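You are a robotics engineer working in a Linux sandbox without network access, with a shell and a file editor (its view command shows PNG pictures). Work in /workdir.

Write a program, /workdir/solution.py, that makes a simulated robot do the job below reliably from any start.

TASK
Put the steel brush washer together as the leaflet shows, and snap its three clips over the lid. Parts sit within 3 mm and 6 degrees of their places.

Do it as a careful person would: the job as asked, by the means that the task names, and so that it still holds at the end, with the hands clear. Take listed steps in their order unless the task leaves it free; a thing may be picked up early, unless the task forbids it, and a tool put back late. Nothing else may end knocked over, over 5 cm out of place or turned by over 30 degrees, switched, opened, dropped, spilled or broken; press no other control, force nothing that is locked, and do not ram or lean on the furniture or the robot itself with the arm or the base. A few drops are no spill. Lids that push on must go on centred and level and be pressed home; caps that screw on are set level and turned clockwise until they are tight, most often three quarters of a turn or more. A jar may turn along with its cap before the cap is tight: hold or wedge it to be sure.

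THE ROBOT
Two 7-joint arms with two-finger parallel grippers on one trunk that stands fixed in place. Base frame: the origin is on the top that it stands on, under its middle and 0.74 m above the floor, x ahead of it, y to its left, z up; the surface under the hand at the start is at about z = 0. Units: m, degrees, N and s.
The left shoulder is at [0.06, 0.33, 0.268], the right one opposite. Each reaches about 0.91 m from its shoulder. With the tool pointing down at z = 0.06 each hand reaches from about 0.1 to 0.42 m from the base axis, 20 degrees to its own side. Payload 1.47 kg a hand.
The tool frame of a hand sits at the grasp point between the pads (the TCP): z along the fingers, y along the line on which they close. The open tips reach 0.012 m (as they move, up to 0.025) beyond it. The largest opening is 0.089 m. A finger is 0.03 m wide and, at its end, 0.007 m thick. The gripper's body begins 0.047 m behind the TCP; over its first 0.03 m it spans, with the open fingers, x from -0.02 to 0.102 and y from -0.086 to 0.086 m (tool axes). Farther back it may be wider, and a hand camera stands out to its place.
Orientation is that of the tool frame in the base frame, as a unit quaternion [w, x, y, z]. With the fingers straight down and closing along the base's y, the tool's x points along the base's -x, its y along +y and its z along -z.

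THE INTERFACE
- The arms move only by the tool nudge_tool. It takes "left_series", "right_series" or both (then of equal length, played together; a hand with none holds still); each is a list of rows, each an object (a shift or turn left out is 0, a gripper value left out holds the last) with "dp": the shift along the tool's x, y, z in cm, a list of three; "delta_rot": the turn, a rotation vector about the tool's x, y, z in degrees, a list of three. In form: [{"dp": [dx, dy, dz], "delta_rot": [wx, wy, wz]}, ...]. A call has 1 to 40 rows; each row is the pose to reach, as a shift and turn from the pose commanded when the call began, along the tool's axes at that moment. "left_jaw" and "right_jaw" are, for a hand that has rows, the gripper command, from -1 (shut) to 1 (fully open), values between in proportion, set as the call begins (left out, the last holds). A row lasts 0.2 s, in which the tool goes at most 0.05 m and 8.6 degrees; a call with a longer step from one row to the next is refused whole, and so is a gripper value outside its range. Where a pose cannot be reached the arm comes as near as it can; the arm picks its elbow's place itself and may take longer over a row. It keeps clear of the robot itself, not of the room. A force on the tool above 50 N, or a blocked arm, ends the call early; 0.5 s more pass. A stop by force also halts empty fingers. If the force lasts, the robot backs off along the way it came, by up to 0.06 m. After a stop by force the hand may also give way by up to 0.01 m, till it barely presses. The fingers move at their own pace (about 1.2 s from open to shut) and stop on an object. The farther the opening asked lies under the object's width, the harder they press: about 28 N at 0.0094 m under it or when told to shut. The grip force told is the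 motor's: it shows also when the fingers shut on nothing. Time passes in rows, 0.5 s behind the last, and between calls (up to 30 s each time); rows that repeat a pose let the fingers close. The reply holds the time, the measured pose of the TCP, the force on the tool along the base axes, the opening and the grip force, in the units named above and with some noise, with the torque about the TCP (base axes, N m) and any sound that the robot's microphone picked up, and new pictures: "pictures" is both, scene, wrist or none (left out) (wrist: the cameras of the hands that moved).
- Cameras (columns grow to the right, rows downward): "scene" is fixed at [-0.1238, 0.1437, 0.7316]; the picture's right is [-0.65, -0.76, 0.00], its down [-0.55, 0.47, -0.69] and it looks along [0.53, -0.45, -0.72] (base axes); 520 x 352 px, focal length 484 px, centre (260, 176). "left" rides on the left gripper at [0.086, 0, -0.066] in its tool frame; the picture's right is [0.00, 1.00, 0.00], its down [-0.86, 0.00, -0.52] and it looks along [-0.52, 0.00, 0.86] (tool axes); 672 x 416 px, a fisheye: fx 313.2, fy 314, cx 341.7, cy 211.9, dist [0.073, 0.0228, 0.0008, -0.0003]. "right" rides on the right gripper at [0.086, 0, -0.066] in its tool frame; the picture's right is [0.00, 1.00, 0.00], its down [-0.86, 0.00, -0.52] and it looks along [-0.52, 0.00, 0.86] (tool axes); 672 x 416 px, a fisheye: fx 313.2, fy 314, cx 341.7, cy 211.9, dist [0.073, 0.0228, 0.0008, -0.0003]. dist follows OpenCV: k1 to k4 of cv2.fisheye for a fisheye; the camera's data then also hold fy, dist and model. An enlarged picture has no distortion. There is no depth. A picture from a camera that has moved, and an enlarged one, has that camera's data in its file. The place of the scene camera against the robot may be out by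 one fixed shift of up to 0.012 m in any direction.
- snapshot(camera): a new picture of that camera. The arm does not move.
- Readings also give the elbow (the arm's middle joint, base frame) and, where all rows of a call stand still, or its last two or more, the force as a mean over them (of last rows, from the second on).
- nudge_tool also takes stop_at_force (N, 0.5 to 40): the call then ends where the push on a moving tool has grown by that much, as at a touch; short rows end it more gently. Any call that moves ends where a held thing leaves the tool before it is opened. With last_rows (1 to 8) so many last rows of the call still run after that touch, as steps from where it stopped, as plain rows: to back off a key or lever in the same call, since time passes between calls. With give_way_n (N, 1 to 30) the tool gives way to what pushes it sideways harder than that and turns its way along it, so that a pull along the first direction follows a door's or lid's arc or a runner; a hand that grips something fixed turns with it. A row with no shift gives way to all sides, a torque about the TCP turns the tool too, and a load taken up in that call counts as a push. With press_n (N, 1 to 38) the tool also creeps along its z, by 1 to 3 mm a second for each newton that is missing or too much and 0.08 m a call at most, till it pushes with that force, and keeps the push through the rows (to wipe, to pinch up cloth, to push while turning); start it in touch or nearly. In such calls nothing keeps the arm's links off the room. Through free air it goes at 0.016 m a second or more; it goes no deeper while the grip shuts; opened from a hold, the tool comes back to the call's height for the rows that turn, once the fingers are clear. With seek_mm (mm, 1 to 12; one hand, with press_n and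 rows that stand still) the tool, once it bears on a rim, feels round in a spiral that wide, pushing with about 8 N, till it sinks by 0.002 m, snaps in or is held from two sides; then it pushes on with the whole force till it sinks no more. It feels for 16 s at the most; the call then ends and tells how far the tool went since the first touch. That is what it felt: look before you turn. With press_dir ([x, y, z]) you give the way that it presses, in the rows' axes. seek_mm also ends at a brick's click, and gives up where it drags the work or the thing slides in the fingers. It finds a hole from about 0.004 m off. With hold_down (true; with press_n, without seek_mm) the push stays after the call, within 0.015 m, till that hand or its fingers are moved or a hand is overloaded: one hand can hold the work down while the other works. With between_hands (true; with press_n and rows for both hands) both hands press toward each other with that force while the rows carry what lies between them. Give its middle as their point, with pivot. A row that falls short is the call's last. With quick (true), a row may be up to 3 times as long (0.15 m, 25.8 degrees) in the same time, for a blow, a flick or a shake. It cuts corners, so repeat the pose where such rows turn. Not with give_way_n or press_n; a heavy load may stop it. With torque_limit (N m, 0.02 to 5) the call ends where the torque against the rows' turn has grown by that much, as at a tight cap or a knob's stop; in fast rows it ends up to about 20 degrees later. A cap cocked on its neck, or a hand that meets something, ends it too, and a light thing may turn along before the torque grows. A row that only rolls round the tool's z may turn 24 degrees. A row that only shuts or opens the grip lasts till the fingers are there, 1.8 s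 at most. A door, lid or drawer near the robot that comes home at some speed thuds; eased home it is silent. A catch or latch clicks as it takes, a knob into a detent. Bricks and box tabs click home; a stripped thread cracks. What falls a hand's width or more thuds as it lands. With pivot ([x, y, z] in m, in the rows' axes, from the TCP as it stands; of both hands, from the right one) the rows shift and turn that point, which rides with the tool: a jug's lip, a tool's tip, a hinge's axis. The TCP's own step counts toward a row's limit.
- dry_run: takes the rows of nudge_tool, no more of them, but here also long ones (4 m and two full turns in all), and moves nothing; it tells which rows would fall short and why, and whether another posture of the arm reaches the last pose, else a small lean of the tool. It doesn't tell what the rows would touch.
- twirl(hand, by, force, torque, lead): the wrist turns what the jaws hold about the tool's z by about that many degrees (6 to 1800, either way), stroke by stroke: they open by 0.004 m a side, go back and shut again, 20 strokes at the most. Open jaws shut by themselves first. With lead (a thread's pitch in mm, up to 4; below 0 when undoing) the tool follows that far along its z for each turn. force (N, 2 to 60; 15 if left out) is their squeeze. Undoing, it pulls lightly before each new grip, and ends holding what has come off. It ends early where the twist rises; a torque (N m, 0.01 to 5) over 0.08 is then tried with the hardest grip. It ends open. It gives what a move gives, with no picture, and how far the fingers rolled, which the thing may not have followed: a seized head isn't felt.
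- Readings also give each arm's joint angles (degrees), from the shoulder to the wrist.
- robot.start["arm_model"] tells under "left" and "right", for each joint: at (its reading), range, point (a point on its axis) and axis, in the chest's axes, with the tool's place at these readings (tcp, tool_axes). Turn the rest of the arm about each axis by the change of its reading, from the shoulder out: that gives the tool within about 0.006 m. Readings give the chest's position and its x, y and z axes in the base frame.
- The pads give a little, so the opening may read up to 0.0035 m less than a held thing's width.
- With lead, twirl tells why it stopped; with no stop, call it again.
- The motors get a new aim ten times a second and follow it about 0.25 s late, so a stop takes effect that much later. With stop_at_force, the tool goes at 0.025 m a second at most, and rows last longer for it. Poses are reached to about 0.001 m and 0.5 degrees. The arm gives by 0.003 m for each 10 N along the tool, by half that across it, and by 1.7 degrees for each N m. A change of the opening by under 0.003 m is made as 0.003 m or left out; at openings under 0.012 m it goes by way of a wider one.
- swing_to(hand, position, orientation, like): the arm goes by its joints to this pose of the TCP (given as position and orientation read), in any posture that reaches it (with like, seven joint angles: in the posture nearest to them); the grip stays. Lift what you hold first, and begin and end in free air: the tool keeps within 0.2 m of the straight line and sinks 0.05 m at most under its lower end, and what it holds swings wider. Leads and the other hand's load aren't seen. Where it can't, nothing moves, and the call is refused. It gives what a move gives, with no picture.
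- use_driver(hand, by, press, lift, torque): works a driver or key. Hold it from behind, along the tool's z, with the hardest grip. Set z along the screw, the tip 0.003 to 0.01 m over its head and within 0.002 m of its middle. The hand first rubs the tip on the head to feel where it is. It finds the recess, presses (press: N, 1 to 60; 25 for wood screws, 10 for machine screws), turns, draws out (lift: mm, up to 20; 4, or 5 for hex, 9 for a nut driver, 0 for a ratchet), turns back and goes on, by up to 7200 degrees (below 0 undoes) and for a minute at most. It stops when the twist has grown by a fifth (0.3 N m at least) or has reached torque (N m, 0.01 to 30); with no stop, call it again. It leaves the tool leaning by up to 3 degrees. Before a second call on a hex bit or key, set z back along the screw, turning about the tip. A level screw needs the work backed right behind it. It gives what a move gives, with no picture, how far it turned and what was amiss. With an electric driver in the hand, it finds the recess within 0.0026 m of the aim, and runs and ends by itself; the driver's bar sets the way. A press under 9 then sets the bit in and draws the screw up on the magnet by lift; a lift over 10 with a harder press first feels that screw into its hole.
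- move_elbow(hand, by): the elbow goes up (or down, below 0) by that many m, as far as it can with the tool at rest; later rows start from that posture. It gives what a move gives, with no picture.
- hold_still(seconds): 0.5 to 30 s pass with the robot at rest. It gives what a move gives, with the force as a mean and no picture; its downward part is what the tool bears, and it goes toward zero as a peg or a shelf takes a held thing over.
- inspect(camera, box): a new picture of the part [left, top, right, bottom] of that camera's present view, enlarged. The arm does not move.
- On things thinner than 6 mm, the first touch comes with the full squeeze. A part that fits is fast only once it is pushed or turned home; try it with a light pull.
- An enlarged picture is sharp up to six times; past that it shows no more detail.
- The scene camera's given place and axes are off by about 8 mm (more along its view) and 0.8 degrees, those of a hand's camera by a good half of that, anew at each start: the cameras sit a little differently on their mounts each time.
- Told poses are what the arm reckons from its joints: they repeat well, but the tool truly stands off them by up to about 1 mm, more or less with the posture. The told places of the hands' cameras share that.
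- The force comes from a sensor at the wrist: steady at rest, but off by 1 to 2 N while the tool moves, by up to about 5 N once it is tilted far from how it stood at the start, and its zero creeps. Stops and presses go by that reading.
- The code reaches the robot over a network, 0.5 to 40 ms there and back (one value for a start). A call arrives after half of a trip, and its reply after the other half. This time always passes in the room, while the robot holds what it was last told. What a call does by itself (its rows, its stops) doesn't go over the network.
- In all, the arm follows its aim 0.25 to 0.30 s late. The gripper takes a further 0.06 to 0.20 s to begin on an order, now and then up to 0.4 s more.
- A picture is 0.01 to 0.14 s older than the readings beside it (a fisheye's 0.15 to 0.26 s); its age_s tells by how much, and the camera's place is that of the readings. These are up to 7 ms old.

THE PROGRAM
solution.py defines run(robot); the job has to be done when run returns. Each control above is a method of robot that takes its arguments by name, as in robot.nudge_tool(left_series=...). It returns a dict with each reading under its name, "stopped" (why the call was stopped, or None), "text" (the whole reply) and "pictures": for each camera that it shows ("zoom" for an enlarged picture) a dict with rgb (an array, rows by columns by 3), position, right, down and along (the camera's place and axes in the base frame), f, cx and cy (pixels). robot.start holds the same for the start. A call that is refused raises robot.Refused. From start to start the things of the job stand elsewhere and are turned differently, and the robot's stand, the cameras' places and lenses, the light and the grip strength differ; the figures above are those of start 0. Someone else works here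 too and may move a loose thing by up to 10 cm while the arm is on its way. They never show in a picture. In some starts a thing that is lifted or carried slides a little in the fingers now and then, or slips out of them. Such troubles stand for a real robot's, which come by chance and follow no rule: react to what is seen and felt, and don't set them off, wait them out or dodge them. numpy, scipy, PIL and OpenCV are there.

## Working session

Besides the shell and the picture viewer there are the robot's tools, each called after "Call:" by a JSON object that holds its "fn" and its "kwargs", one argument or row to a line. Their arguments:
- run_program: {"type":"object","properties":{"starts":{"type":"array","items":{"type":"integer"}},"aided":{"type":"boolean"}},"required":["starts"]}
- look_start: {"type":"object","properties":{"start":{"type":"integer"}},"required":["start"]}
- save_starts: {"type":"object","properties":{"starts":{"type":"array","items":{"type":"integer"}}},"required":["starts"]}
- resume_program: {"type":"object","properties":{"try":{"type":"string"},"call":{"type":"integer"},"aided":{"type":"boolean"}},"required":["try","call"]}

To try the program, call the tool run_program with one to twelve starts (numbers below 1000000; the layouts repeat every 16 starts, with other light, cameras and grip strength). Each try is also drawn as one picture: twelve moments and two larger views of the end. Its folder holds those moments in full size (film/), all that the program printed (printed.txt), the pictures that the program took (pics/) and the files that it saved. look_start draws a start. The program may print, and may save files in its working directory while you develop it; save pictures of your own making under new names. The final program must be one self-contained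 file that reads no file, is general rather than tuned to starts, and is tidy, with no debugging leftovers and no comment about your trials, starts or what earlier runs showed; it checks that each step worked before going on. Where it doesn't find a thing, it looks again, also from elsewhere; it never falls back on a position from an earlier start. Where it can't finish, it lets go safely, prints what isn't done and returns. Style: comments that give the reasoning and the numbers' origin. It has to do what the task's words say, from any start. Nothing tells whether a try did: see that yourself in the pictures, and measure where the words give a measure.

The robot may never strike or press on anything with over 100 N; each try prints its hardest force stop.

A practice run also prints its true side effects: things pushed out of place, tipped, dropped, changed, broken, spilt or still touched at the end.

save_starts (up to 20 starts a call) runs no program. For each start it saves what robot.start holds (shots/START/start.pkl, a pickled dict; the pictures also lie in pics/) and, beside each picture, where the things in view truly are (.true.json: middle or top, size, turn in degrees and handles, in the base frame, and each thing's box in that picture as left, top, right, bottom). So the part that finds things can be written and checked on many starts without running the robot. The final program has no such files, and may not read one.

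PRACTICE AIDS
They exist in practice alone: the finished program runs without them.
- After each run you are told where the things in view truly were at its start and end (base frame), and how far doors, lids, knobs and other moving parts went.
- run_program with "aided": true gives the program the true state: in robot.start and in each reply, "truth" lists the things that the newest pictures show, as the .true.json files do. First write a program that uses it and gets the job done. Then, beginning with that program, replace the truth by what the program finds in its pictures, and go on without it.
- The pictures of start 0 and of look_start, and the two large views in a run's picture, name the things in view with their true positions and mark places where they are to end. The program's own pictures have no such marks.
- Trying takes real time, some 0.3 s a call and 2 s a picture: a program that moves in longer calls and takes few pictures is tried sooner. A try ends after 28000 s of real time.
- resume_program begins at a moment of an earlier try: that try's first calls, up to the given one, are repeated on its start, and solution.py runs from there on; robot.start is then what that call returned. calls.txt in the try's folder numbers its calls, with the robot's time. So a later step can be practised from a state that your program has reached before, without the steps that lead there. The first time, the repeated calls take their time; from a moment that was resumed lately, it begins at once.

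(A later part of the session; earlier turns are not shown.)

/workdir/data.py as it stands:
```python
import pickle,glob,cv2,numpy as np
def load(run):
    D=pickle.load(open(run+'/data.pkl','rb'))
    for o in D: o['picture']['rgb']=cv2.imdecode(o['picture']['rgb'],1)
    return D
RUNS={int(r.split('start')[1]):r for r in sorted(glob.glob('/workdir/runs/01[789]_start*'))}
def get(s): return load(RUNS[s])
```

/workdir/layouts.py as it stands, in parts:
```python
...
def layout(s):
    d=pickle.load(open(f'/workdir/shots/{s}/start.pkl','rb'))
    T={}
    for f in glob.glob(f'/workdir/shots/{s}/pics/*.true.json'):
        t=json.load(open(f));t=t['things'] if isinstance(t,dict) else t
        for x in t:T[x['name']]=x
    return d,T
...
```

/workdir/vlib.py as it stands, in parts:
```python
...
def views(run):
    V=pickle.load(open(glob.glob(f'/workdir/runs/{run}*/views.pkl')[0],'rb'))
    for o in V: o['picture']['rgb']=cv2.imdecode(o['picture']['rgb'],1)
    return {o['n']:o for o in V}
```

```bash
cd /workdir; ls runs | tail -12; cat layouts.py | head -60
```

```text
019_start14
019_start15
019_start9
020_start2
021_start2
022_start2
023_start2
024_start2
025_start0
025_start1
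025_start3
025_start4
import pickle,json,glob,numpy as np
def layout(s):
    d=pickle.load(open(f'/workdir/shots/{s}/start.pkl','rb'))
    T={}
    for f in glob.glob(f'/workdir/shots/{s}/pics/*.true.json'):
        t=json.load(open(f));t=t['things'] if isinstance(t,dict) else t
        for x in t:T[x['name']]=x
    return d,T
NAMES={'pot':'steel brush washer','basket':'sieve basket','scrubber':'blue scrubber','ring':'orange sealing ring','lid':'brush washer lid'}
def pot_axis(T):
    t=T['steel brush washer'];a=np.radians(t['yaw']-90)
    return np.array(t['centre'][:2])-.0043*np.array([np.cos(a),np.sin(a)]),t['yaw']-90
if __name__=='__main__':
  for s in range(16):
    d,T=layout(s)
    g=lambda n:[round(a,3) for a in T[n]['centre'][:2]] if n in T else None
    P=[T[k]['pivot'][:2] for k in T if 'clip' in k]
    print(s,*[(k[0],g(n)) for k,n in NAMES.items()],'leaf',g('brush washer leaflet'),T.get('brush washer leaflet',{}).get('yaw'),'pan',g('large pan tray'),(np.mean(P,0)-pot_axis(T)[0]).round(4) if len(P)==3 else '')
  print(d.keys()); print(d['pictures']['left'].keys())
```

```bash
cd /workdir; ls runs/025_start3 runs/025_start3/film | head -50; sed -n 1,200p runs/025_start3/printed.txt | cut -c1-200 | sed -n 20,75p; sed -n 85,96p runs/025_start3/calls.txt | cut -c1-260
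```

```text
runs/025_start3:
calls.txt
film
film.png
pics
printed.txt
solution.py
state_0.pkl
state_121.pkl
state_154.pkl
state_174.pkl
state_189.pkl
state_20.pkl
state_204.pkl
state_220.pkl
state_235.pkl
state_251.pkl
state_286.pkl
state_308.pkl
state_33.pkl
state_330.pkl
state_352.pkl
state_374.pkl
state_396.pkl
state_430.pkl
state_452.pkl
state_461.pkl
state_474.pkl
state_498.pkl
state_529.pkl
state_561.pkl
state_593.pkl
state_61.pkl
state_625.pkl
state_649.pkl
state_88.pkl
state_9.pkl
views.pkl

runs/025_start3/film:
00_0s.png
01_46s.png
02_85s.png
03_135s.png
04_190s.png
05_262s.png
06_363s.png
07_500s.png
08_651s.png
09_806s.png
[48]   fit look_in_hand basket l 0.73 [ 372.9 -153.7   84.4] tilt 2.0 err [-0.1  0.3  1.4] tt 1
[49] seat basket
[50]   fit look_in_hand basket l 0.75 [ 260.6 -273.8   82.2] tilt 1.5 err [0.6 1.2 0.2] tt 1
[50]   fit look pot l 0.76 [ 260.3 -275.4    0.6] tilt 0.1 err [ 0.  -0.8  0.6] tt 0
[57]   stop: stopped in row 7 (left hand): the force on the tool changed by as much as was asked; the commanded pose now lies on the row's line, as far along as th ('l', array([ 259.4, -276. ,   65. ]
[61]   fit look pot l 0.82 [ 260.9 -276.1   -0.4] tilt 0.0 err [-0.4 -0.4 -0.4] tt 0
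[61]   fit look_in_pot basket l 0.94 [ 260.6 -276.3    5.4] tilt 0.3 err [ 1.6 -0.3 -0.6] tt 0
[61]   fit look_in_pot basket l 0.29 [ 266.3 -284.    51.1] tilt 0.4 err [ 7.3 -8.  45.1] tt 0
[61] put_in scrubber
[61]  plan left cost 0.07 gap 51 [] [ 92  11 -19 118   5  52 -30]
[66]   fit look scrubber l 0.88 [ 192.  -185.6    0.2] tilt 0.2 err [ 1.  -0.6  0.2] tt 0
[68]   fit look scrubber l 0.94 [ 192.1 -185.1    0.2] tilt 0.2 err [ 1.1 -0.1  0.2] tt 0
[68]   fit take scrubber l 0.89 [ 192.  -185.7    0.8] tilt 0.2 err [ 1.  -0.7  0.8] tt 0
[73]   fit look_in_hand scrubber l 0.49 [ 193.1 -186.3   80.2] tilt 0.7 err [ 1.1 -1.3 -1.8] tt 1
[73]   fit look_in_hand scrubber l 0.39 [ 193.2 -186.    76.2] tilt 6.2 err [ 1.2 -1.  -5.8] tt 1
[73]   fit look_in_hand scrubber l 0.56 [ 193.1 -185.7   82. ] tilt 6.9 err [ 1.1 -0.7 -0. ] tt 1
[73]   fit look_in_hand scrubber l 0.26 [ 193.2 -186.8   73.5] tilt 13.6 err [ 1.2 -1.8 -8.5] tt 1
[73]   fit look_in_hand scrubber l 0.63 [ 193.3 -184.6   81.9] tilt 13.9 err [ 1.3  0.4 -0.1] tt 1
[73]   fit look_in_hand scrubber l 0.49 [ 192.6 -189.2   76.1] tilt 23.7 err [ 0.6 -4.2 -5.9] tt 1
[73]   fit look_in_hand scrubber l 0.41 [ 193.4 -184.3   84.1] tilt 24.2 err [1.4 0.7 2.1] tt 1
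[74] seat scrubber
[75]   fit look_in_hand scrubber l 0.78 [ 261.3 -275.2   82.8] tilt 0.4 err [ 1.3 -0.2 -0.2] tt 0
[75]   fit look pot l 0.76 [ 260.7 -276.3   -0.2] tilt 0.1 err [-0.6 -0.6 -0.2] tt 0
[84]   stop: stopped in row 7 (left hand): the force on the tool changed by as much as was asked; the commanded pose now lies on the row's line, as far along as th ('l', array([ 260. , -277.6,   72.7]
[88]   fit look pot l 0.88 [ 261.  -276.1   -0.4] tilt 0.0 err [-0.3 -0.4 -0.4] tt 0
[88]   fit look_in_pot scrubber l 0.86 [ 260.8 -277.3    9.6] tilt 0.2 err [ 0.8 -0.3 -0.4] tt 0
[88]   fit look_in_pot scrubber l 0.54 [ 260.4 -279.8   64.4] tilt 0.5 err [ 0.4 -2.8 54.4] tt 0
[88] put_in ring
[90]  plan right cost 0.41 gap 39 [] [ 50 -36 -69 142 141 -60 108]
[92]   stop: stopped (right hand): the force on the tool passed its limit at 62 N (the readings are from after the stop); the commanded pose is now the measured on ('r', array([ 667. , -287.2,  500.4]
Trying another way: stopped (right hand): the force on the tool passed its limit at 62 N (the readings are from after the stop); the commanded pose is now the measured one
[92]  plan right cost 0.41 gap 33 [] [ 56 -36 -72 139 140 -60  90]
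[93]   stop: stopped (right hand): the force on the tool passed its limit at 62 N (the readings are from after the stop); the commanded pose is now the measured on ('r', array([ 664.8, -312.3,  481.7]
Trying another way: stopped (right hand): the force on the tool passed its limit at 62 N (the readings are from after the stop); the commanded pose is now the measured one
[93]  plan right cost 0.41 gap 49 [] [ 44 -35 -64 144 143 -59 126]
[99]   fit look ring r 0.89 [ 261.3 -450.    13.6] tilt 0.3 err [-0.7 -0.  -0.4] tt 0
[101]   fit look ring r 0.96 [ 261.1 -450.4   13.1] tilt 0.2 err [-0.9 -0.4 -0.9] tt 0
[101]   fit take ring r 0.93 [ 261.3 -450.    13.7] tilt 0.6 err [-0.7  0.  -0.3] tt 0
[108]   fit look_in_hand ring r 0.97 [ 261.6 -451.4   83.4] tilt 0.2 err [-0.4 -0.4 -0.6] tt 0
[109] seat ring
[110]   fit look_in_hand ring r 0.94 [ 261.3 -276.9   82.6] tilt 0.2 err [ 0.3 -0.9 -0.4] tt 0
[110]   fit look pot r 0.78 [ 259.8 -276.2    0.1] tilt 0.0 err [-1.5 -0.5  0.1] tt 0
[117]   stop: stopped in row 10 (right hand): the force on the tool changed by as much as was asked; the commanded pose now lies on the row's line, as far along as  ('r', array([ 260. , -275.4,   85.6
[121]   fit look pot r 0.71 [ 259.6 -276.    -0.3] tilt 0.0 err [-1.7 -0.3 -0.3] tt 0
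[121]   fit look_in_pot ring r 0.95 [ 260.  -275.9   59.5] tilt 0.2 err [-0.  -0.9 -0.5] tt 0
[121]   fit look_in_pot ring r 0.95 [ 260.  -275.9   59.5] tilt 0.2 err [-0.  -0.9 -0.5] tt 0
[121] put_in lid
[121]  plan right cost 1.05 gap 21 [] [ 50 -21 -84 136 145 -60 -30]
[128]   fit look lid r 1.00 [ 165.2 -572.9    1.2] tilt 2.8 err [0.2 1.1 2.2] tt 4
[130]   fit look lid r 0.95 [ 165.6 -572.5    0.9] tilt 3.2 err [0.6 1.5 1.9] tt 4
[130]   fit take lid r 0.96 [ 165.2 -572.8    1.4] tilt 3.0 err [0.2 1.2 2.4] tt 4
[138]   fit look_in_hand lid r 0.89 [ 165.7 -573.1   82.5] tilt 3.4 err [0.7 0.9 1.5] tt 4
[139] seat lid
[140]   fit look_in_hand lid r 0.82 [ 258.8 -275.    80.9] tilt 3.5 err [-1.2  0.   1.9] tt 4
[140]   fit look pot r 0.64 [ 259.3 -276.    -0.9] tilt 0.0 err [-2.  -0.3 -0.9] tt 0
[142]   fit look_in_hand lid r 0.79 [ 259.8 -276.6   81.7] tilt 0.2 err [-0.2  0.4 -0.3] tt 0
85 141.7 s nudge_tool
86 143.5 s nudge_tool
87 145.2 s nudge_tool
88 145.2 s inspect
89 148.9 s swing_to
90 150.9 s swing_to
91 152.9 s swing_to
92 154.5 s swing_to
93 155.6 s swing_to
94 157.2 s swing_to
95 158.7 s swing_to
96 159.8 s nudge_tool
```

```bash
cd /workdir; python - <<'P'
import json,glob
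from layouts import *
for s in (3,4):
    d,T=layout(s)
    print('== ',s)
    for k,t in T.items(): print(k,{a:b for a,b in t.items() if a not in('name','box')})
P
```

```text
==  3
steel brush washer {'centre': [0.256, -0.275, 0.033], 'size': [0.08, 0.074, 0.066], 'yaw': -85.0, 'tilt': 0, 'foot_top_z': [0.0, 0.066]}
sieve basket {'centre': [0.373, -0.156, 0.025], 'size': [0.052, 0.052, 0.05], 'yaw': -29.0, 'tilt': 0, 'foot_top_z': [0.0, 0.05]}
blue scrubber {'centre': [0.191, -0.185, 0.023], 'size': [0.045, 0.045, 0.045], 'yaw': 136.0, 'tilt': 0, 'foot_top_z': [0.0, 0.045]}
orange sealing ring {'centre': [0.262, -0.45, 0.018], 'size': [0.06, 0.06, 0.007], 'yaw': -112.0, 'tilt': 0, 'foot_top_z': [0.014, 0.021]}
brush washer lid {'centre': [0.165, -0.574, 0.016], 'size': [0.066, 0.066, 0.03], 'yaw': -30.0, 'tilt': 4, 'foot_top_z': [-0.001, 0.034]}
draining tray {'centre': [0.284, -0.502, 0.007], 'size': [0.17, 0.17, 0.014], 'yaw': -112.0, 'tilt': 0, 'foot_top_z': [0.0, 0.014]}
brush washer leaflet {'centre': [0.564, -0.353, 0.133], 'size': [0.42, 0.193, 0.265], 'yaw': -90.0, 'tilt': 0, 'foot_top_z': [0.0, 0.265]}
three well mixing dish {'centre': [0.327, 0.047, 0.014], 'size': [0.1, 0.04, 0.016], 'yaw': -90.0, 'tilt': 0, 'foot_top_z': [0.006, 0.022]}
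second toggle clip {'centre': [0.291, -0.32, 0.033], 'handles': [[0.295, -0.326, 0.024]], 'moves': 'turns', 'axis': [0.82, 0.57, 0.0], 'pivot': [0.28, -0.305, 0.042], 'now': 115.0, 'shut_open': [0.0, 115.0]}
violet watercolour pan {'centre': [0.257, -0.023, 0.012], 'size': [0.019, 0.03, 0.012], 'yaw': -96.0, 'tilt': 0, 'foot_top_z': [0.006, 0.018]}
black watercolour pan {'centre': [0.257, 0.026, 0.012], 'size': [0.019, 0.03, 0.012], 'yaw': -87.0, 'tilt': 0, 'foot_top_z': [0.006, 0.018]}
large pan tray {'centre': [0.265, 0.047, 0.005], 'size': [0.2, 0.22, 0.01], 'yaw': -90.0, 'tilt': 0, 'foot_top_z': [0.0, 0.01]}
maroon watercolour pan {'centre': [0.257, 0.071, 0.012], 'size': [0.019, 0.03, 0.012], 'yaw': -92.0, 'tilt': 0, 'foot_top_z': [0.006, 0.018]}
forest watercolour pan {'centre': [0.257, 0.115, 0.012], 'size': [0.019, 0.03, 0.012], 'yaw': -97.0, 'tilt': 0, 'foot_top_z': [0.006, 0.018]}
first toggle clip {'centre': [0.204, -0.279, 0.033], 'handles': [[0.196, -0.28, 0.024]], 'moves': 'turns', 'axis': [0.08, -1.0, 0.0], 'pivot': [0.222, -0.278, 0.042], 'now': 115.0, 'shut_open': [0.0, 115.0]}
third toggle clip {'centre': [0.283, -0.225, 0.033], 'handles': [[0.286, -0.217, 0.024]], 'moves': 'turns', 'axis': [-0.9, 0.43, 0.0], 'pivot': [0.275, -0.241, 0.042], 'now': 115.0, 'shut_open': [0.0, 115.0]}
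==  4
steel brush washer {'centre': [0.283, -0.121, 0.033], 'size': [0.08, 0.074, 0.066], 'yaw': -99.0, 'tilt': 0, 'foot_top_z': [0.0, 0.066]}
sieve basket {'centre': [0.155, -0.173, 0.025], 'size': [0.052, 0.052, 0.05], 'yaw': 18.0, 'tilt': 0, 'foot_top_z': [0.0, 0.05]}
blue scrubber {'centre': [0.441, -0.158, 0.023], 'size': [0.045, 0.045, 0.045], 'yaw': -110.0, 'tilt': 0, 'foot_top_z': [0.0, 0.045]}
orange sealing ring {'centre': [0.295, -0.255, 0.018], 'size': [0.06, 0.06, 0.007], 'yaw': -90.0, 'tilt': 0, 'foot_top_z': [0.014, 0.021]}
brush washer lid {'centre': [0.419, -0.436, 0.015], 'size': [0.066, 0.066, 0.03], 'yaw': 71.0, 'tilt': 0, 'foot_top_z': [0.0, 0.03]}
third toggle clip {'centre': [0.32, -0.078, 0.033], 'handles': [[0.325, -0.072, 0.024]], 'moves': 'turns', 'axis': [-0.78, 0.63, 0.0], 'pivot': [0.309, -0.092, 0.042], 'now': 115.0, 'shut_open': [0.0, 115.0]}
draining tray {'centre': [0.335, -0.295, 0.007], 'size': [0.17, 0.17, 0.014], 'yaw': -90.0, 'tilt': 0, 'foot_top_z': [0.0, 0.014]}
second toggle clip {'centre': [0.305, -0.173, 0.033], 'handles': [[0.308, -0.18, 0.024]], 'moves': 'turns', 'axis': [0.93, 0.36, 0.0], 'pivot': [0.299, -0.156, 0.042], 'now': 115.0, 'shut_open': [0.0, 115.0]}
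violet watercolour pan {'centre': [0.307, 0.127, 0.012], 'size': [0.019, 0.03, 0.012], 'yaw': -96.0, 'tilt': 0, 'foot_top_z': [0.006, 0.018]}
brush washer leaflet {'centre': [0.602, -0.265, 0.133], 'size': [0.42, 0.193, 0.265], 'yaw': -91.0, 'tilt': 0, 'foot_top_z': [0.0, 0.265]}
three well mixing dish {'centre': [0.377, 0.197, 0.014], 'size': [0.1, 0.04, 0.016], 'yaw': -90.0, 'tilt': 0, 'foot_top_z': [0.006, 0.022]}
first toggle clip {'centre': [0.231, -0.113, 0.033], 'handles': [[0.223, -0.111, 0.024]], 'moves': 'turns', 'axis': [-0.16, -0.99, 0.0], 'pivot': [0.249, -0.115, 0.042], 'now': 115.0, 'shut_open': [0.0, 115.0]}
black watercolour pan {'centre': [0.307, 0.175, 0.012], 'size': [0.019, 0.03, 0.012], 'yaw': -87.0, 'tilt': 0, 'foot_top_z': [0.006, 0.018]}
scarlet watercolour pan {'centre': [0.243, 0.126, 0.012], 'size': [0.019, 0.03, 0.012], 'yaw': -85.0, 'tilt': 0, 'foot_top_z': [0.006, 0.018]}
large pan tray {'centre': [0.315, 0.197, 0.005], 'size': [0.2, 0.22, 0.01], 'yaw': -90.0, 'tilt': 0, 'foot_top_z': [0.0, 0.01]}
maroon watercolour pan {'centre': [0.307, 0.221, 0.012], 'size': [0.019, 0.03, 0.012], 'yaw': -92.0, 'tilt': 0, 'foot_top_z': [0.006, 0.018]}
```

View /workdir/runs/025_start3/film.png

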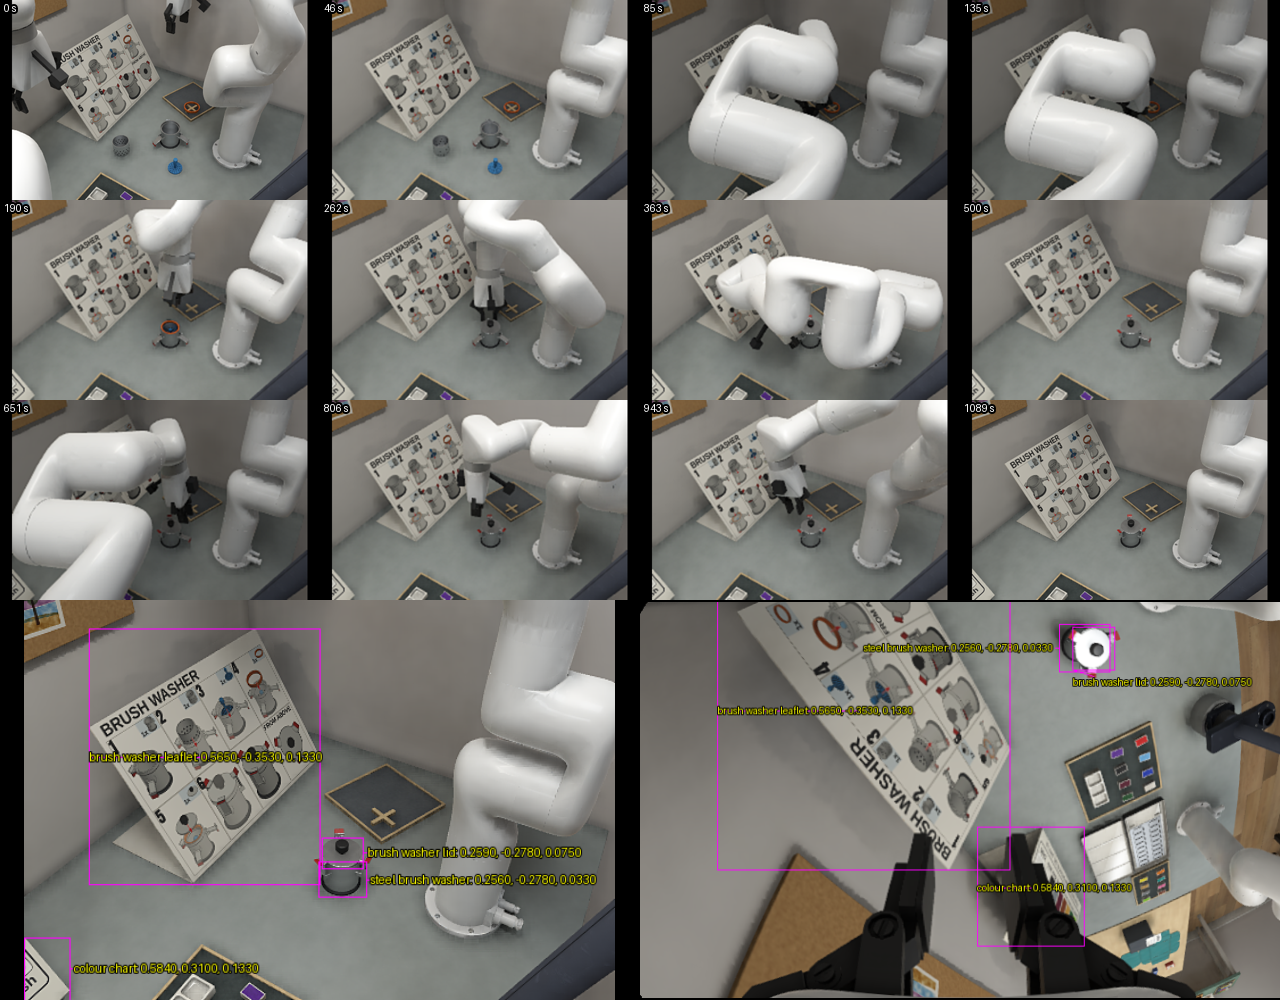

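```bash
cd /workdir; grep -n "put_in lid" -A14 runs/025_start4/printed.txt | cut -c1-330 | head -40
```

```text
56:[120] put_in lid
57-[122]  plan right cost 1.45 gap 10 [] [  82   22 -100  133   28   54  144]
58-[127]   fit look lid r 0.97 [ 420.  -435.5   -0.5] tilt 0.6 err [ 1.   0.5 -0.5] tt 0
59-[129]   fit look lid r 0.98 [ 420.  -435.4    0. ] tilt 0.3 err [1.  0.6 0. ] tt 0
60-[129]   fit take lid r 0.97 [ 419.9 -435.4    0. ] tilt 0.4 err [0.9 0.6 0. ] tt 0
61-[134]   stop: stopped in row 2 (right hand): the force on the tool changed by as much as was asked; the commanded pose now lies on the row's line, as far along as t ('r', array([ 421.6, -433.1,   60.6]), array([0. , 1.6, 0.9]))
62-Setback: the fingers met something over the lid
63-[134] let_go
64:[136] put_in lid
65-[136]  plan right cost 1.05 gap 13 [] [ 79  30 -99 133  36  58 138]
66-[141]   fit look lid r 0.98 [ 420.2 -435.4   -0.1] tilt 0.6 err [ 1.2  0.6 -0.1] tt 0
67-[143]   fit look lid r 0.99 [ 419.5 -435.2   -0.2] tilt 0.3 err [ 0.5  0.8 -0.2] tt 0
68-[143]   fit take lid r 0.82 [ 420.3 -435.3   -0.8] tilt 0.7 err [ 1.3  0.7 -0.8] tt 0
69-[148]   stop: stopped in row 2 (right hand): the force on the tool changed by as much as was asked; the commanded pose now lies on the row's line, as far along as t ('r', array([ 421.9, -433.4,   59.5]), array([0. , 2.9, 2.1]))
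70-Setback: the fingers met something over the lid
71-[148] let_go
72:[150] put_in lid
73-[150]  plan right cost 1.04 gap 13 [] [ 76  39 -98 132  44  63 132]
74-[155]   fit look lid r 0.98 [ 420.1 -435.3    0.2] tilt 0.6 err [1.1 0.7 0.2] tt 0
75-[157]   fit look lid r 0.99 [ 419.9 -435.4    0.4] tilt 0.3 err [0.9 0.6 0.4] tt 0
76-[157]   fit take lid r 0.97 [ 420.  -435.3    0.3] tilt 0.3 err [1.  0.7 0.3] tt 0
77-[162]   stop: stopped in row 2 (right hand): the force on the tool changed by as much as was asked; the commanded pose now lies on the row's line, as far along as t ('r', array([ 421.1, -433.7,   61.2]), array([0.1, 3.7, 2.3]))
78-Setback: the fingers met something over the lid
79-[162] let_go
80:[164] put_in lid
81-[164]  plan right cost 1.03 gap 13 [] [ 76  39 -98 132  44  63 132]
82-[169]   fit look lid r 0.98 [ 419.9 -435.6    0. ] tilt 0.5 err [0.9 0.4 0. ] tt 0
83-[171]   fit look lid r 0.99 [ 419.9 -435.3    0.3] tilt 0.3 err [0.9 0.7 0.3] tt 0
84-[171]   fit take lid r 0.98 [ 419.8 -435.5    0.3] tilt 0.4 err [0.8 0.5 0.3] tt 0
85-[176]   stop: stopped in row 2 (right hand): the force on the tool changed by as much as was asked; the commanded pose now lies on the row's line, as far along as t ('r', array([ 421.5, -433.6,   60.9]), array([-0.7,  4.4,  2.5]))
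86-Setback: the fingers met something over the lid
87-[176] let_go
88:[178] put_in lid
89-[178]  plan right cost 1.05 gap 13 [] [ 76  39 -99 132  44  63 132]
90-[183]   fit look lid r 0.98 [ 420.  -435.7   -0.2] tilt 0.5 err [ 1.   0.3 -0.2] tt 0
91-[185]   fit look lid r 0.99 [ 419.8 -435.6   -0.1] tilt 0.3 err [ 0.8  0.4 -0.1] tt 0
92-[185]   fit take lid r 0.98 [ 420.1 -435.6   -0.5] tilt 0.3 err [ 1.1  0.4 -0.5] tt 0
93-[190]   stop: stopped in row 2 (right hand): the force on the tool changed by as much as was asked; the commanded pose now lies on the row's line, as far along as t ('r', array([ 421.4, -433.9,   59.4]), array([0.5, 3.5, 2.1]))
94-Setback: the fingers met something over the lid
95-[190] let_go
```

View /workdir/runs/025_start4/film.png

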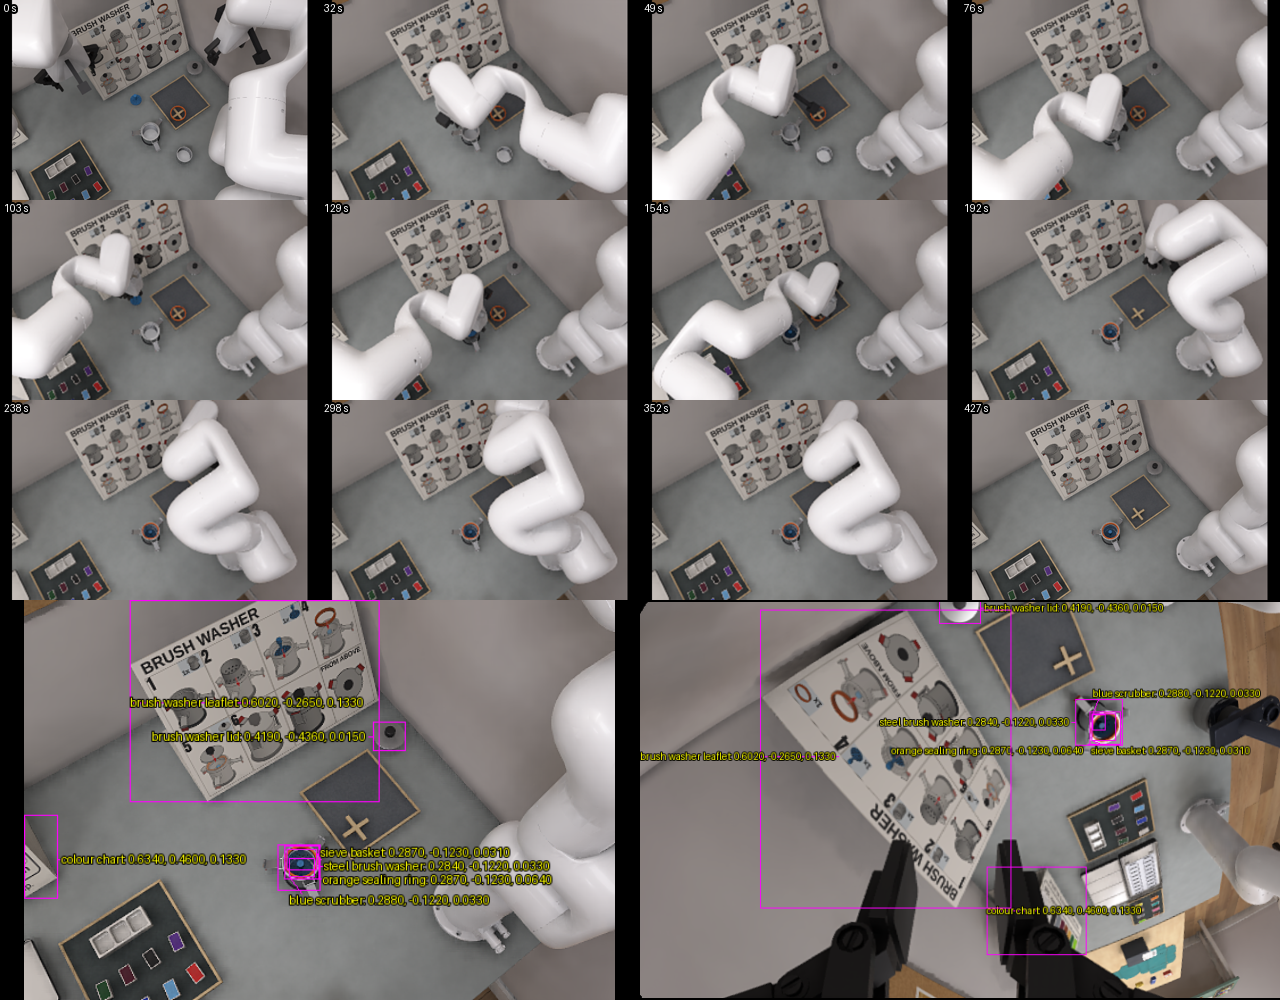

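```bash
cd /workdir; cat vlib.py | head -30; cat show.py; python - <<'P'
import pickle,numpy as np,glob
np.set_printoptions(precision=3,suppress=True,linewidth=160)
for r in ('025_start0','025_start1','025_start3','025_start4'):
    f=sorted(glob.glob(f'runs/{r}/state_*.pkl'),key=lambda s:int(s.split('_')[-1][:-4]))[1]
    d=pickle.load(open(f,'rb'));print(r,d['room'])
V=pickle.load(open('runs/025_start4/views.pkl','rb'))
for v in V:
    if v['n'] in (127,129,141,143,155,157): print(v['n'],v['tool'][0],'x',v['tool'][1][:,0],'y',v['tool'][1][:,1],'z',v['tool'][1][:,2],v['opening'])
P
```

```text
import sys,time,types
exec(''.join(open(f'/workdir/src/{n}.py').read() for n in ('a_geom','b_kin','c_plan','d_see')))
import data
from layouts import NAMES,pot_axis
SH=dict(pot=POT,basket=BASKET,scrubber=SCRUBBER,ring=RING,lid=LID)
def mk(o,mount=None): return View(o['picture'],types.SimpleNamespace(pose=o['tool'],opening=o['opening'],mount=mount))
def true_foot(T,n):
    if n=='pot':
        P=[T[k]['pivot'][:2] for k in T if 'clip' in k]
        return np.r_[np.mean(P,0) if len(P)==3 else pot_axis(T)[0],0]
    t=T[NAMES[n]];return np.r_[t['centre'][:2],t['centre'][2]-SH[n].bands[:,3].max()/2]
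def draw(v,items,size=None):
    im=v.rgb.copy();im[v.clear<.5]=im[v.clear<.5]//2+np.array([0,60,0],np.uint8)
    for sh,pose in items:
        p,t,_=sh.outline(pose,v)
        if not len(p): continue
        W=pose[0]+p@pose[1].T;f=v.match(W,t@pose[1].T,.5*MM)[2]
        for u,k in zip(v.project(W),f): cv2.circle(im,tuple((u*16).astype(int)),16,(0,255,0) if k else (255,0,0),-1,cv2.LINE_AA,4)
    return cv2.resize(im,size,interpolation=cv2.INTER_AREA) if size else im
import pickle,glob
def views(run):
    V=pickle.load(open(glob.glob(f'/workdir/runs/{run}*/views.pkl')[0],'rb'))
    for o in V: o['picture']['rgb']=cv2.imdecode(o['picture']['rgb'],1)
    return {o['n']:o for o in V}
from vlib import *
V=views(sys.argv[1]);ims=[];S=int(sys.argv[2])
for n in map(int,sys.argv[3:]):
    o=V[abs(n)];v=mk(o,o['mount']);best={}
    for name,b,r,p,sh in o['fits']:
        if sh>best.get(name,(0,))[0]: best[name]=(sh,Shape(name,b,r,0),p)
    im=draw(v,[x[1:] for x in best.values()]) if n>0 else v.rgb.copy()
    if 'clips' in o and n>0:
        pot,h,a=o['clips'][:3]
        for hh,aa in zip(h,a):
            for y in(-.0075,.0075):
                U=np.array([v.project(on_clip(pot,hh,np.array(aa),*pt,y)) for pt in(CORNER*0,CORNER,HOOK,CORNER,TAB)]);cv2.polylines(im,[U.astype(np.int32)],False,(255,255,0),1)
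    k=S/max(im.shape[:2]);im=cv2.resize(im,None,fx=k,fy=k,interpolation=cv2.INTER_AREA);c=np.zeros((S,S,3),np.uint8);c[:im.shape[0],:im.shape[1]]=im[:S,:S]
    cv2.putText(c,str(abs(n)),(8,24),0,.8,(255,255,0),2);ims.append(c)
cols=min(len(ims),max(1,1600//S))
while len(ims)%cols: ims.append(ims[0]*0)
cv2.imwrite('pics/show.png',np.vstack([np.hstack(ims[i:i+cols]) for i in range(0,len(ims),cols)])[...,::-1])
025_start0 (np.float64(-0.5439999999999997), array([ 0.434, -0.087]))
025_start1 (np.float64(-0.5999999999999998), array([0.522, 0.   ]))
025_start3 (np.float64(-0.6479999999999998), array([0.466, 0.   ]))
025_start4 (np.float64(-0.49999999999999967), array([0.514, 0.017]))
127 [ 0.465 -0.433  0.147] x [-1.    -0.008  0.012] y [-0.008  1.    -0.002] z [-0.012 -0.002 -1.   ] 0.0324
129 [ 0.425 -0.434  0.071] x [-1.    -0.006 -0.006] y [-0.006  1.    -0.028] z [ 0.006 -0.028 -1.   ] 0.0328
141 [ 0.465 -0.433  0.149] x [-1.     0.002 -0.004] y [ 0.002  1.    -0.012] z [ 0.004 -0.012 -1.   ] 0.0328
143 [ 0.424 -0.433  0.071] x [-1.    -0.02   0.006] y [-0.02   1.    -0.012] z [-0.006 -0.012 -1.   ] 0.0328
155 [ 0.465 -0.433  0.15 ] x [-1.    -0.002 -0.004] y [-0.002  1.    -0.008] z [ 0.004 -0.008 -1.   ] 0.0324
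157 [ 0.424 -0.433  0.071] x [-1.    -0.02   0.006] y [-0.02   1.    -0.012] z [-0.006 -0.012 -1.   ] 0.0328
```

```bash
cd /workdir; grep -n "snap_clip" -A16 runs/025_start3/printed.txt | cut -c1-250 | sed -n 1,90p; grep -n "snap_clip" -A6 runs/025_start0/printed.txt | cut -c1-250
```

```text
236:[498] snap_clip 2
237-[498]  plan right cost 0.11 gap 57 [-90  15   0] [ 146   28 -136  151   21   67   78]
238-[501]  plan left cost 0.64 gap 76 [-90  25   0] [-128  -48 -127   81  -62   82 -150]
239-Trying another way: the left arm has no clear way
240-[501]  plan right cost 0.46 gap 62 [-90  25   0] [ 140   16 -131  143   13   73   84]
241-[504]  plan left cost 0.70 gap 69 [-90  15   0] [  41   89  107   79 -106  115 -150]
242-[506] REFUSED swing_to it found no way there; nothing moved
243-Trying another way: swing refused: it found no way there; nothing moved
244-[507]  plan right cost 0.46 gap 62 [-90  25   0] [ 140   16 -131  143   13   73   84]
245-[509]  plan left cost 0.85 gap 69 [90 15  0] [  41   89  107   79 -106  115   30]
246-[512] REFUSED swing_to it found no way there; nothing moved
247-Trying another way: swing refused: it found no way there; nothing moved
248-[515]  plan right cost 0.11 gap 57 [-90  15   0] [ 146   28 -136  151   21   67   78]
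249-[518]  plan left cost 0.79 gap 76 [90 25  0] [-128  -48 -127   81  -62   82   30]
250-[522] REFUSED swing_to it found no way there; nothing moved
251-Trying another way: swing refused: it found no way there; nothing moved
252-[524]  plan right cost 0.46 gap 62 [-90  25   0] [ 140   16 -131  143   13   73   84]
--
257:[529] snap_clip 2
258-[529]  plan right cost 0.35 gap 62 [-90  25   0] [ 140   16 -131  143   13   73   84]
259-[531]  plan left cost 0.70 gap 69 [-90  15   0] [  41   89  107   79 -106  115 -150]
260-[533] REFUSED swing_to it found no way there; nothing moved
261-Trying another way: swing refused: it found no way there; nothing moved
262-[534]  plan right cost 0.04 gap 57 [-90  15   0] [ 146   28 -136  151   21   67   78]
263-[537]  plan left cost 0.64 gap 76 [-90  25   0] [-128  -48 -127   81  -62   82 -150]
264-[542] REFUSED swing_to it found no way there; nothing moved
265-Trying another way: swing refused: it found no way there; nothing moved
266-[544]  plan right cost 0.35 gap 62 [-90  25   0] [ 140   16 -131  143   13   73   84]
267-[547]  plan left cost 0.85 gap 69 [90 15  0] [  41   89  107   79 -106  115   30]
268-[550] REFUSED swing_to it found no way there; nothing moved
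269-Trying another way: swing refused: it found no way there; nothing moved
270-[553]  plan right cost 0.04 gap 57 [-90  15   0] [ 146   28 -136  151   21   67   78]
271-[556]  plan left cost 0.79 gap 76 [90 25  0] [-128  -48 -127   81  -62   82   30]
272-Trying another way: the left arm has no clear way
273-[556]  plan right cost 0.35 gap 62 [-90  25   0] [ 140   16 -131  143   13   73   84]
--
278:[561] snap_clip 2
279-[561]  plan right cost 0.35 gap 62 [-90  25   0] [ 140   16 -131  143   13   73   84]
280-[563]  plan left cost 0.70 gap 69 [-90  15   0] [  41   89  107   79 -106  115 -150]
281-[566] REFUSED swing_to it found no way there; nothing moved
282-Trying another way: swing refused: it found no way there; nothing moved
283-[567] REFUSED swing_to it found no way there; nothing moved
284-Trying another way: swing refused: it found no way there; nothing moved
285-[569]  plan right cost 0.35 gap 62 [-90  25   0] [ 140   16 -131  143   13   73   84]
286-[571]  plan left cost 0.85 gap 69 [90 15  0] [  41   89  107   79 -106  115   30]
287-[574] REFUSED swing_to it found no way there; nothing moved
288-Trying another way: swing refused: it found no way there; nothing moved
289-[577]  plan right cost 0.04 gap 57 [-90  15   0] [ 146   28 -136  151   21   67   78]
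290-[580]  plan left cost 0.79 gap 76 [90 25  0] [-128  -48 -127   81  -62   82   30]
291-[585] REFUSED swing_to it found no way there; nothing moved
292-Trying another way: swing refused: it found no way there; nothing moved
293-[588]  plan right cost 0.35 gap 62 [-90  25   0] [ 140   16 -131  143   13   73   84]
294-[591]  plan left cost 0.60 gap 64 [-90   8   0] [-133  -45 -131   81  -43   72 -162]
--
298:[593] snap_clip 2
299-[593]  plan right cost 0.35 gap 62 [-90  25   0] [ 140   16 -131  143   13   73   84]
300-[595]  plan left cost 0.70 gap 69 [-90  15   0] [  41   89  107   79 -106  115 -150]
301-[597] REFUSED swing_to it found no way there; nothing moved
302-Trying another way: swing refused: it found no way there; nothing moved
303-[598]  plan right cost 0.04 gap 57 [-90  15   0] [ 146   28 -136  151   21   67   78]
304-[601]  plan left cost 0.64 gap 76 [-90  25   0] [-128  -48 -127   81  -62   82 -150]
305-[605] REFUSED swing_to it found no way there; nothing moved
306-Trying another way: swing refused: it found no way there; nothing moved
307-[606]  plan right cost 0.35 gap 62 [-90  25   0] [ 140   16 -131  143   13   73   84]
308-[609]  plan left cost 0.85 gap 69 [90 15  0] [  41   89  107   79 -106  115   30]
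309-[612] REFUSED swing_to it found no way there; nothing moved
310-Trying another way: swing refused: it found no way there; nothing moved
311-[615]  plan right cost 0.04 gap 57 [-90  15   0] [ 146   28 -136  151   21   67   78]
312-[618]  plan left cost 0.79 gap 76 [90 25  0] [-128  -48 -127   81  -62   82   30]
313-[623] REFUSED swing_to it found no way there; nothing moved
314-Trying another way: swing refused: it found no way there; nothing moved
--
318:[625] snap_clip 2
319-Trying another way: the left arm has no clear way
320-[627] REFUSED swing_to it found no way there; nothing moved
321-Trying another way: swing refused: it found no way there; nothing moved
322-[630]  plan right cost 0.02 gap 57 [-90  15   0] [ 136   34 -127  151   27   70   72]
323-[632]  plan left cost 0.96 gap 67 [-90  25   0] [  81   36    8   84  -33   66 -162]
324-[634] REFUSED swing_to it found no way there; nothing moved
325-Trying another way: swing refused: it found no way there; nothing moved
326-[635]  plan right cost 0.37 gap 62 [-90  25   0] [ 140   16 -131  143   13   73   84]
327-[638]  plan left cost 0.96 gap 69 [-90  15   0] [  41   89  107   79 -106  115 -150]
328-[640] REFUSED swing_to it found no way there; nothing moved
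329-Trying another way: swing refused: it found no way there; nothing moved
330-[641]  plan right cost 0.37 gap 62 [-90  25   0] [ 140   16 -131  143   13   73   84]
331-[643]  plan left cost 0.95 gap 45 [90  8  0] [-87 -36 164  83   1  61  -6]
332-[647] REFUSED swing_to it found no way there; nothing moved
333-Trying another way: swing refused: it found no way there; nothing moved
334-Setback: the hands cannot get to both sides of the pot
--
143:[300] snap_clip 0
144-[300]  plan left cost 0.14 gap 57 [90 15  0] [ 12   3  44 136  -3  26 -90]
145-[303]  plan right cost 0.57 gap 70 [-90  25   0] [ 36  -7 -26 140  24  57 144]
146-[310]   fit look pot r 0.85 [ 355.9 -125.6   -1.5] tilt 0.0 err [ 0.9  2.2 -1.5] tt 0
147-[311]   fit look pot l 0.83 [ 355.6 -126.4    0.2] tilt 0.0 err [0.7 1.4 0.2] tt 0
148-[324]   both [ 389.4 -181.7   87.5] [ 0.2 -0.5  0.1] [331.5 -87.6  83.6] [ 0.2 -0.4  0.6]
149-[325]   both [ 389.1 -180.7   87.5] [ 1.  -3.  -0.1] [332.5 -88.4  84.6] [-1.8  2.4  3.3]
--
162:[340] snap_clip 1
163-[340]  plan right cost 0.47 gap 29 [-90  25   0] [ 29  18  15 109 -12  78  78]
164-[343]  plan left cost 0.19 gap 57 [-90  15   0] [  82   34  -21   87   -1   70 -144]
165-[346] REFUSED swing_to it found no way there; nothing moved
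166-Trying another way: swing refused: it found no way there; nothing moved
167-[348]  plan right cost 0.29 gap 41 [-90  15   0] [-80 -17 117 120  10  66  60]
168-[352]  plan left cost 0.57 gap 30 [-90  25   0] [  98   48  -44   76   10   80 -150]
--
187:[393] snap_clip 2
188-[393]  plan right cost 0.17 gap 38 [90 15  0] [  2   7  25 125   4  63 -66]
189-[397]  plan left cost 0.60 gap 76 [-90  25   0] [  21   17   55  122  -51   53 -162]
190-[404]   fit look pot l 0.73 [ 358.9 -125.5    0.1] tilt 0.0 err [2.  2.3 0.1] tt 0
191-[405]   fit look pot r 0.89 [ 357.3 -126.7   -0.5] tilt 0.0 err [ 0.4  1.1 -0.5] tt 0
192-[418]   both [ 402.9 -126.    83.5] [0.3 0.2 0. ] [ 293.4 -126.4   87.1] [-0.2 -0.4  0.7]
193-[419]   both [ 401.8 -126.4   83.9] [ 3.2  0.3 -1.1] [ 294.3 -127.4   87.5] [-3.5 -0.3  1.3]
```

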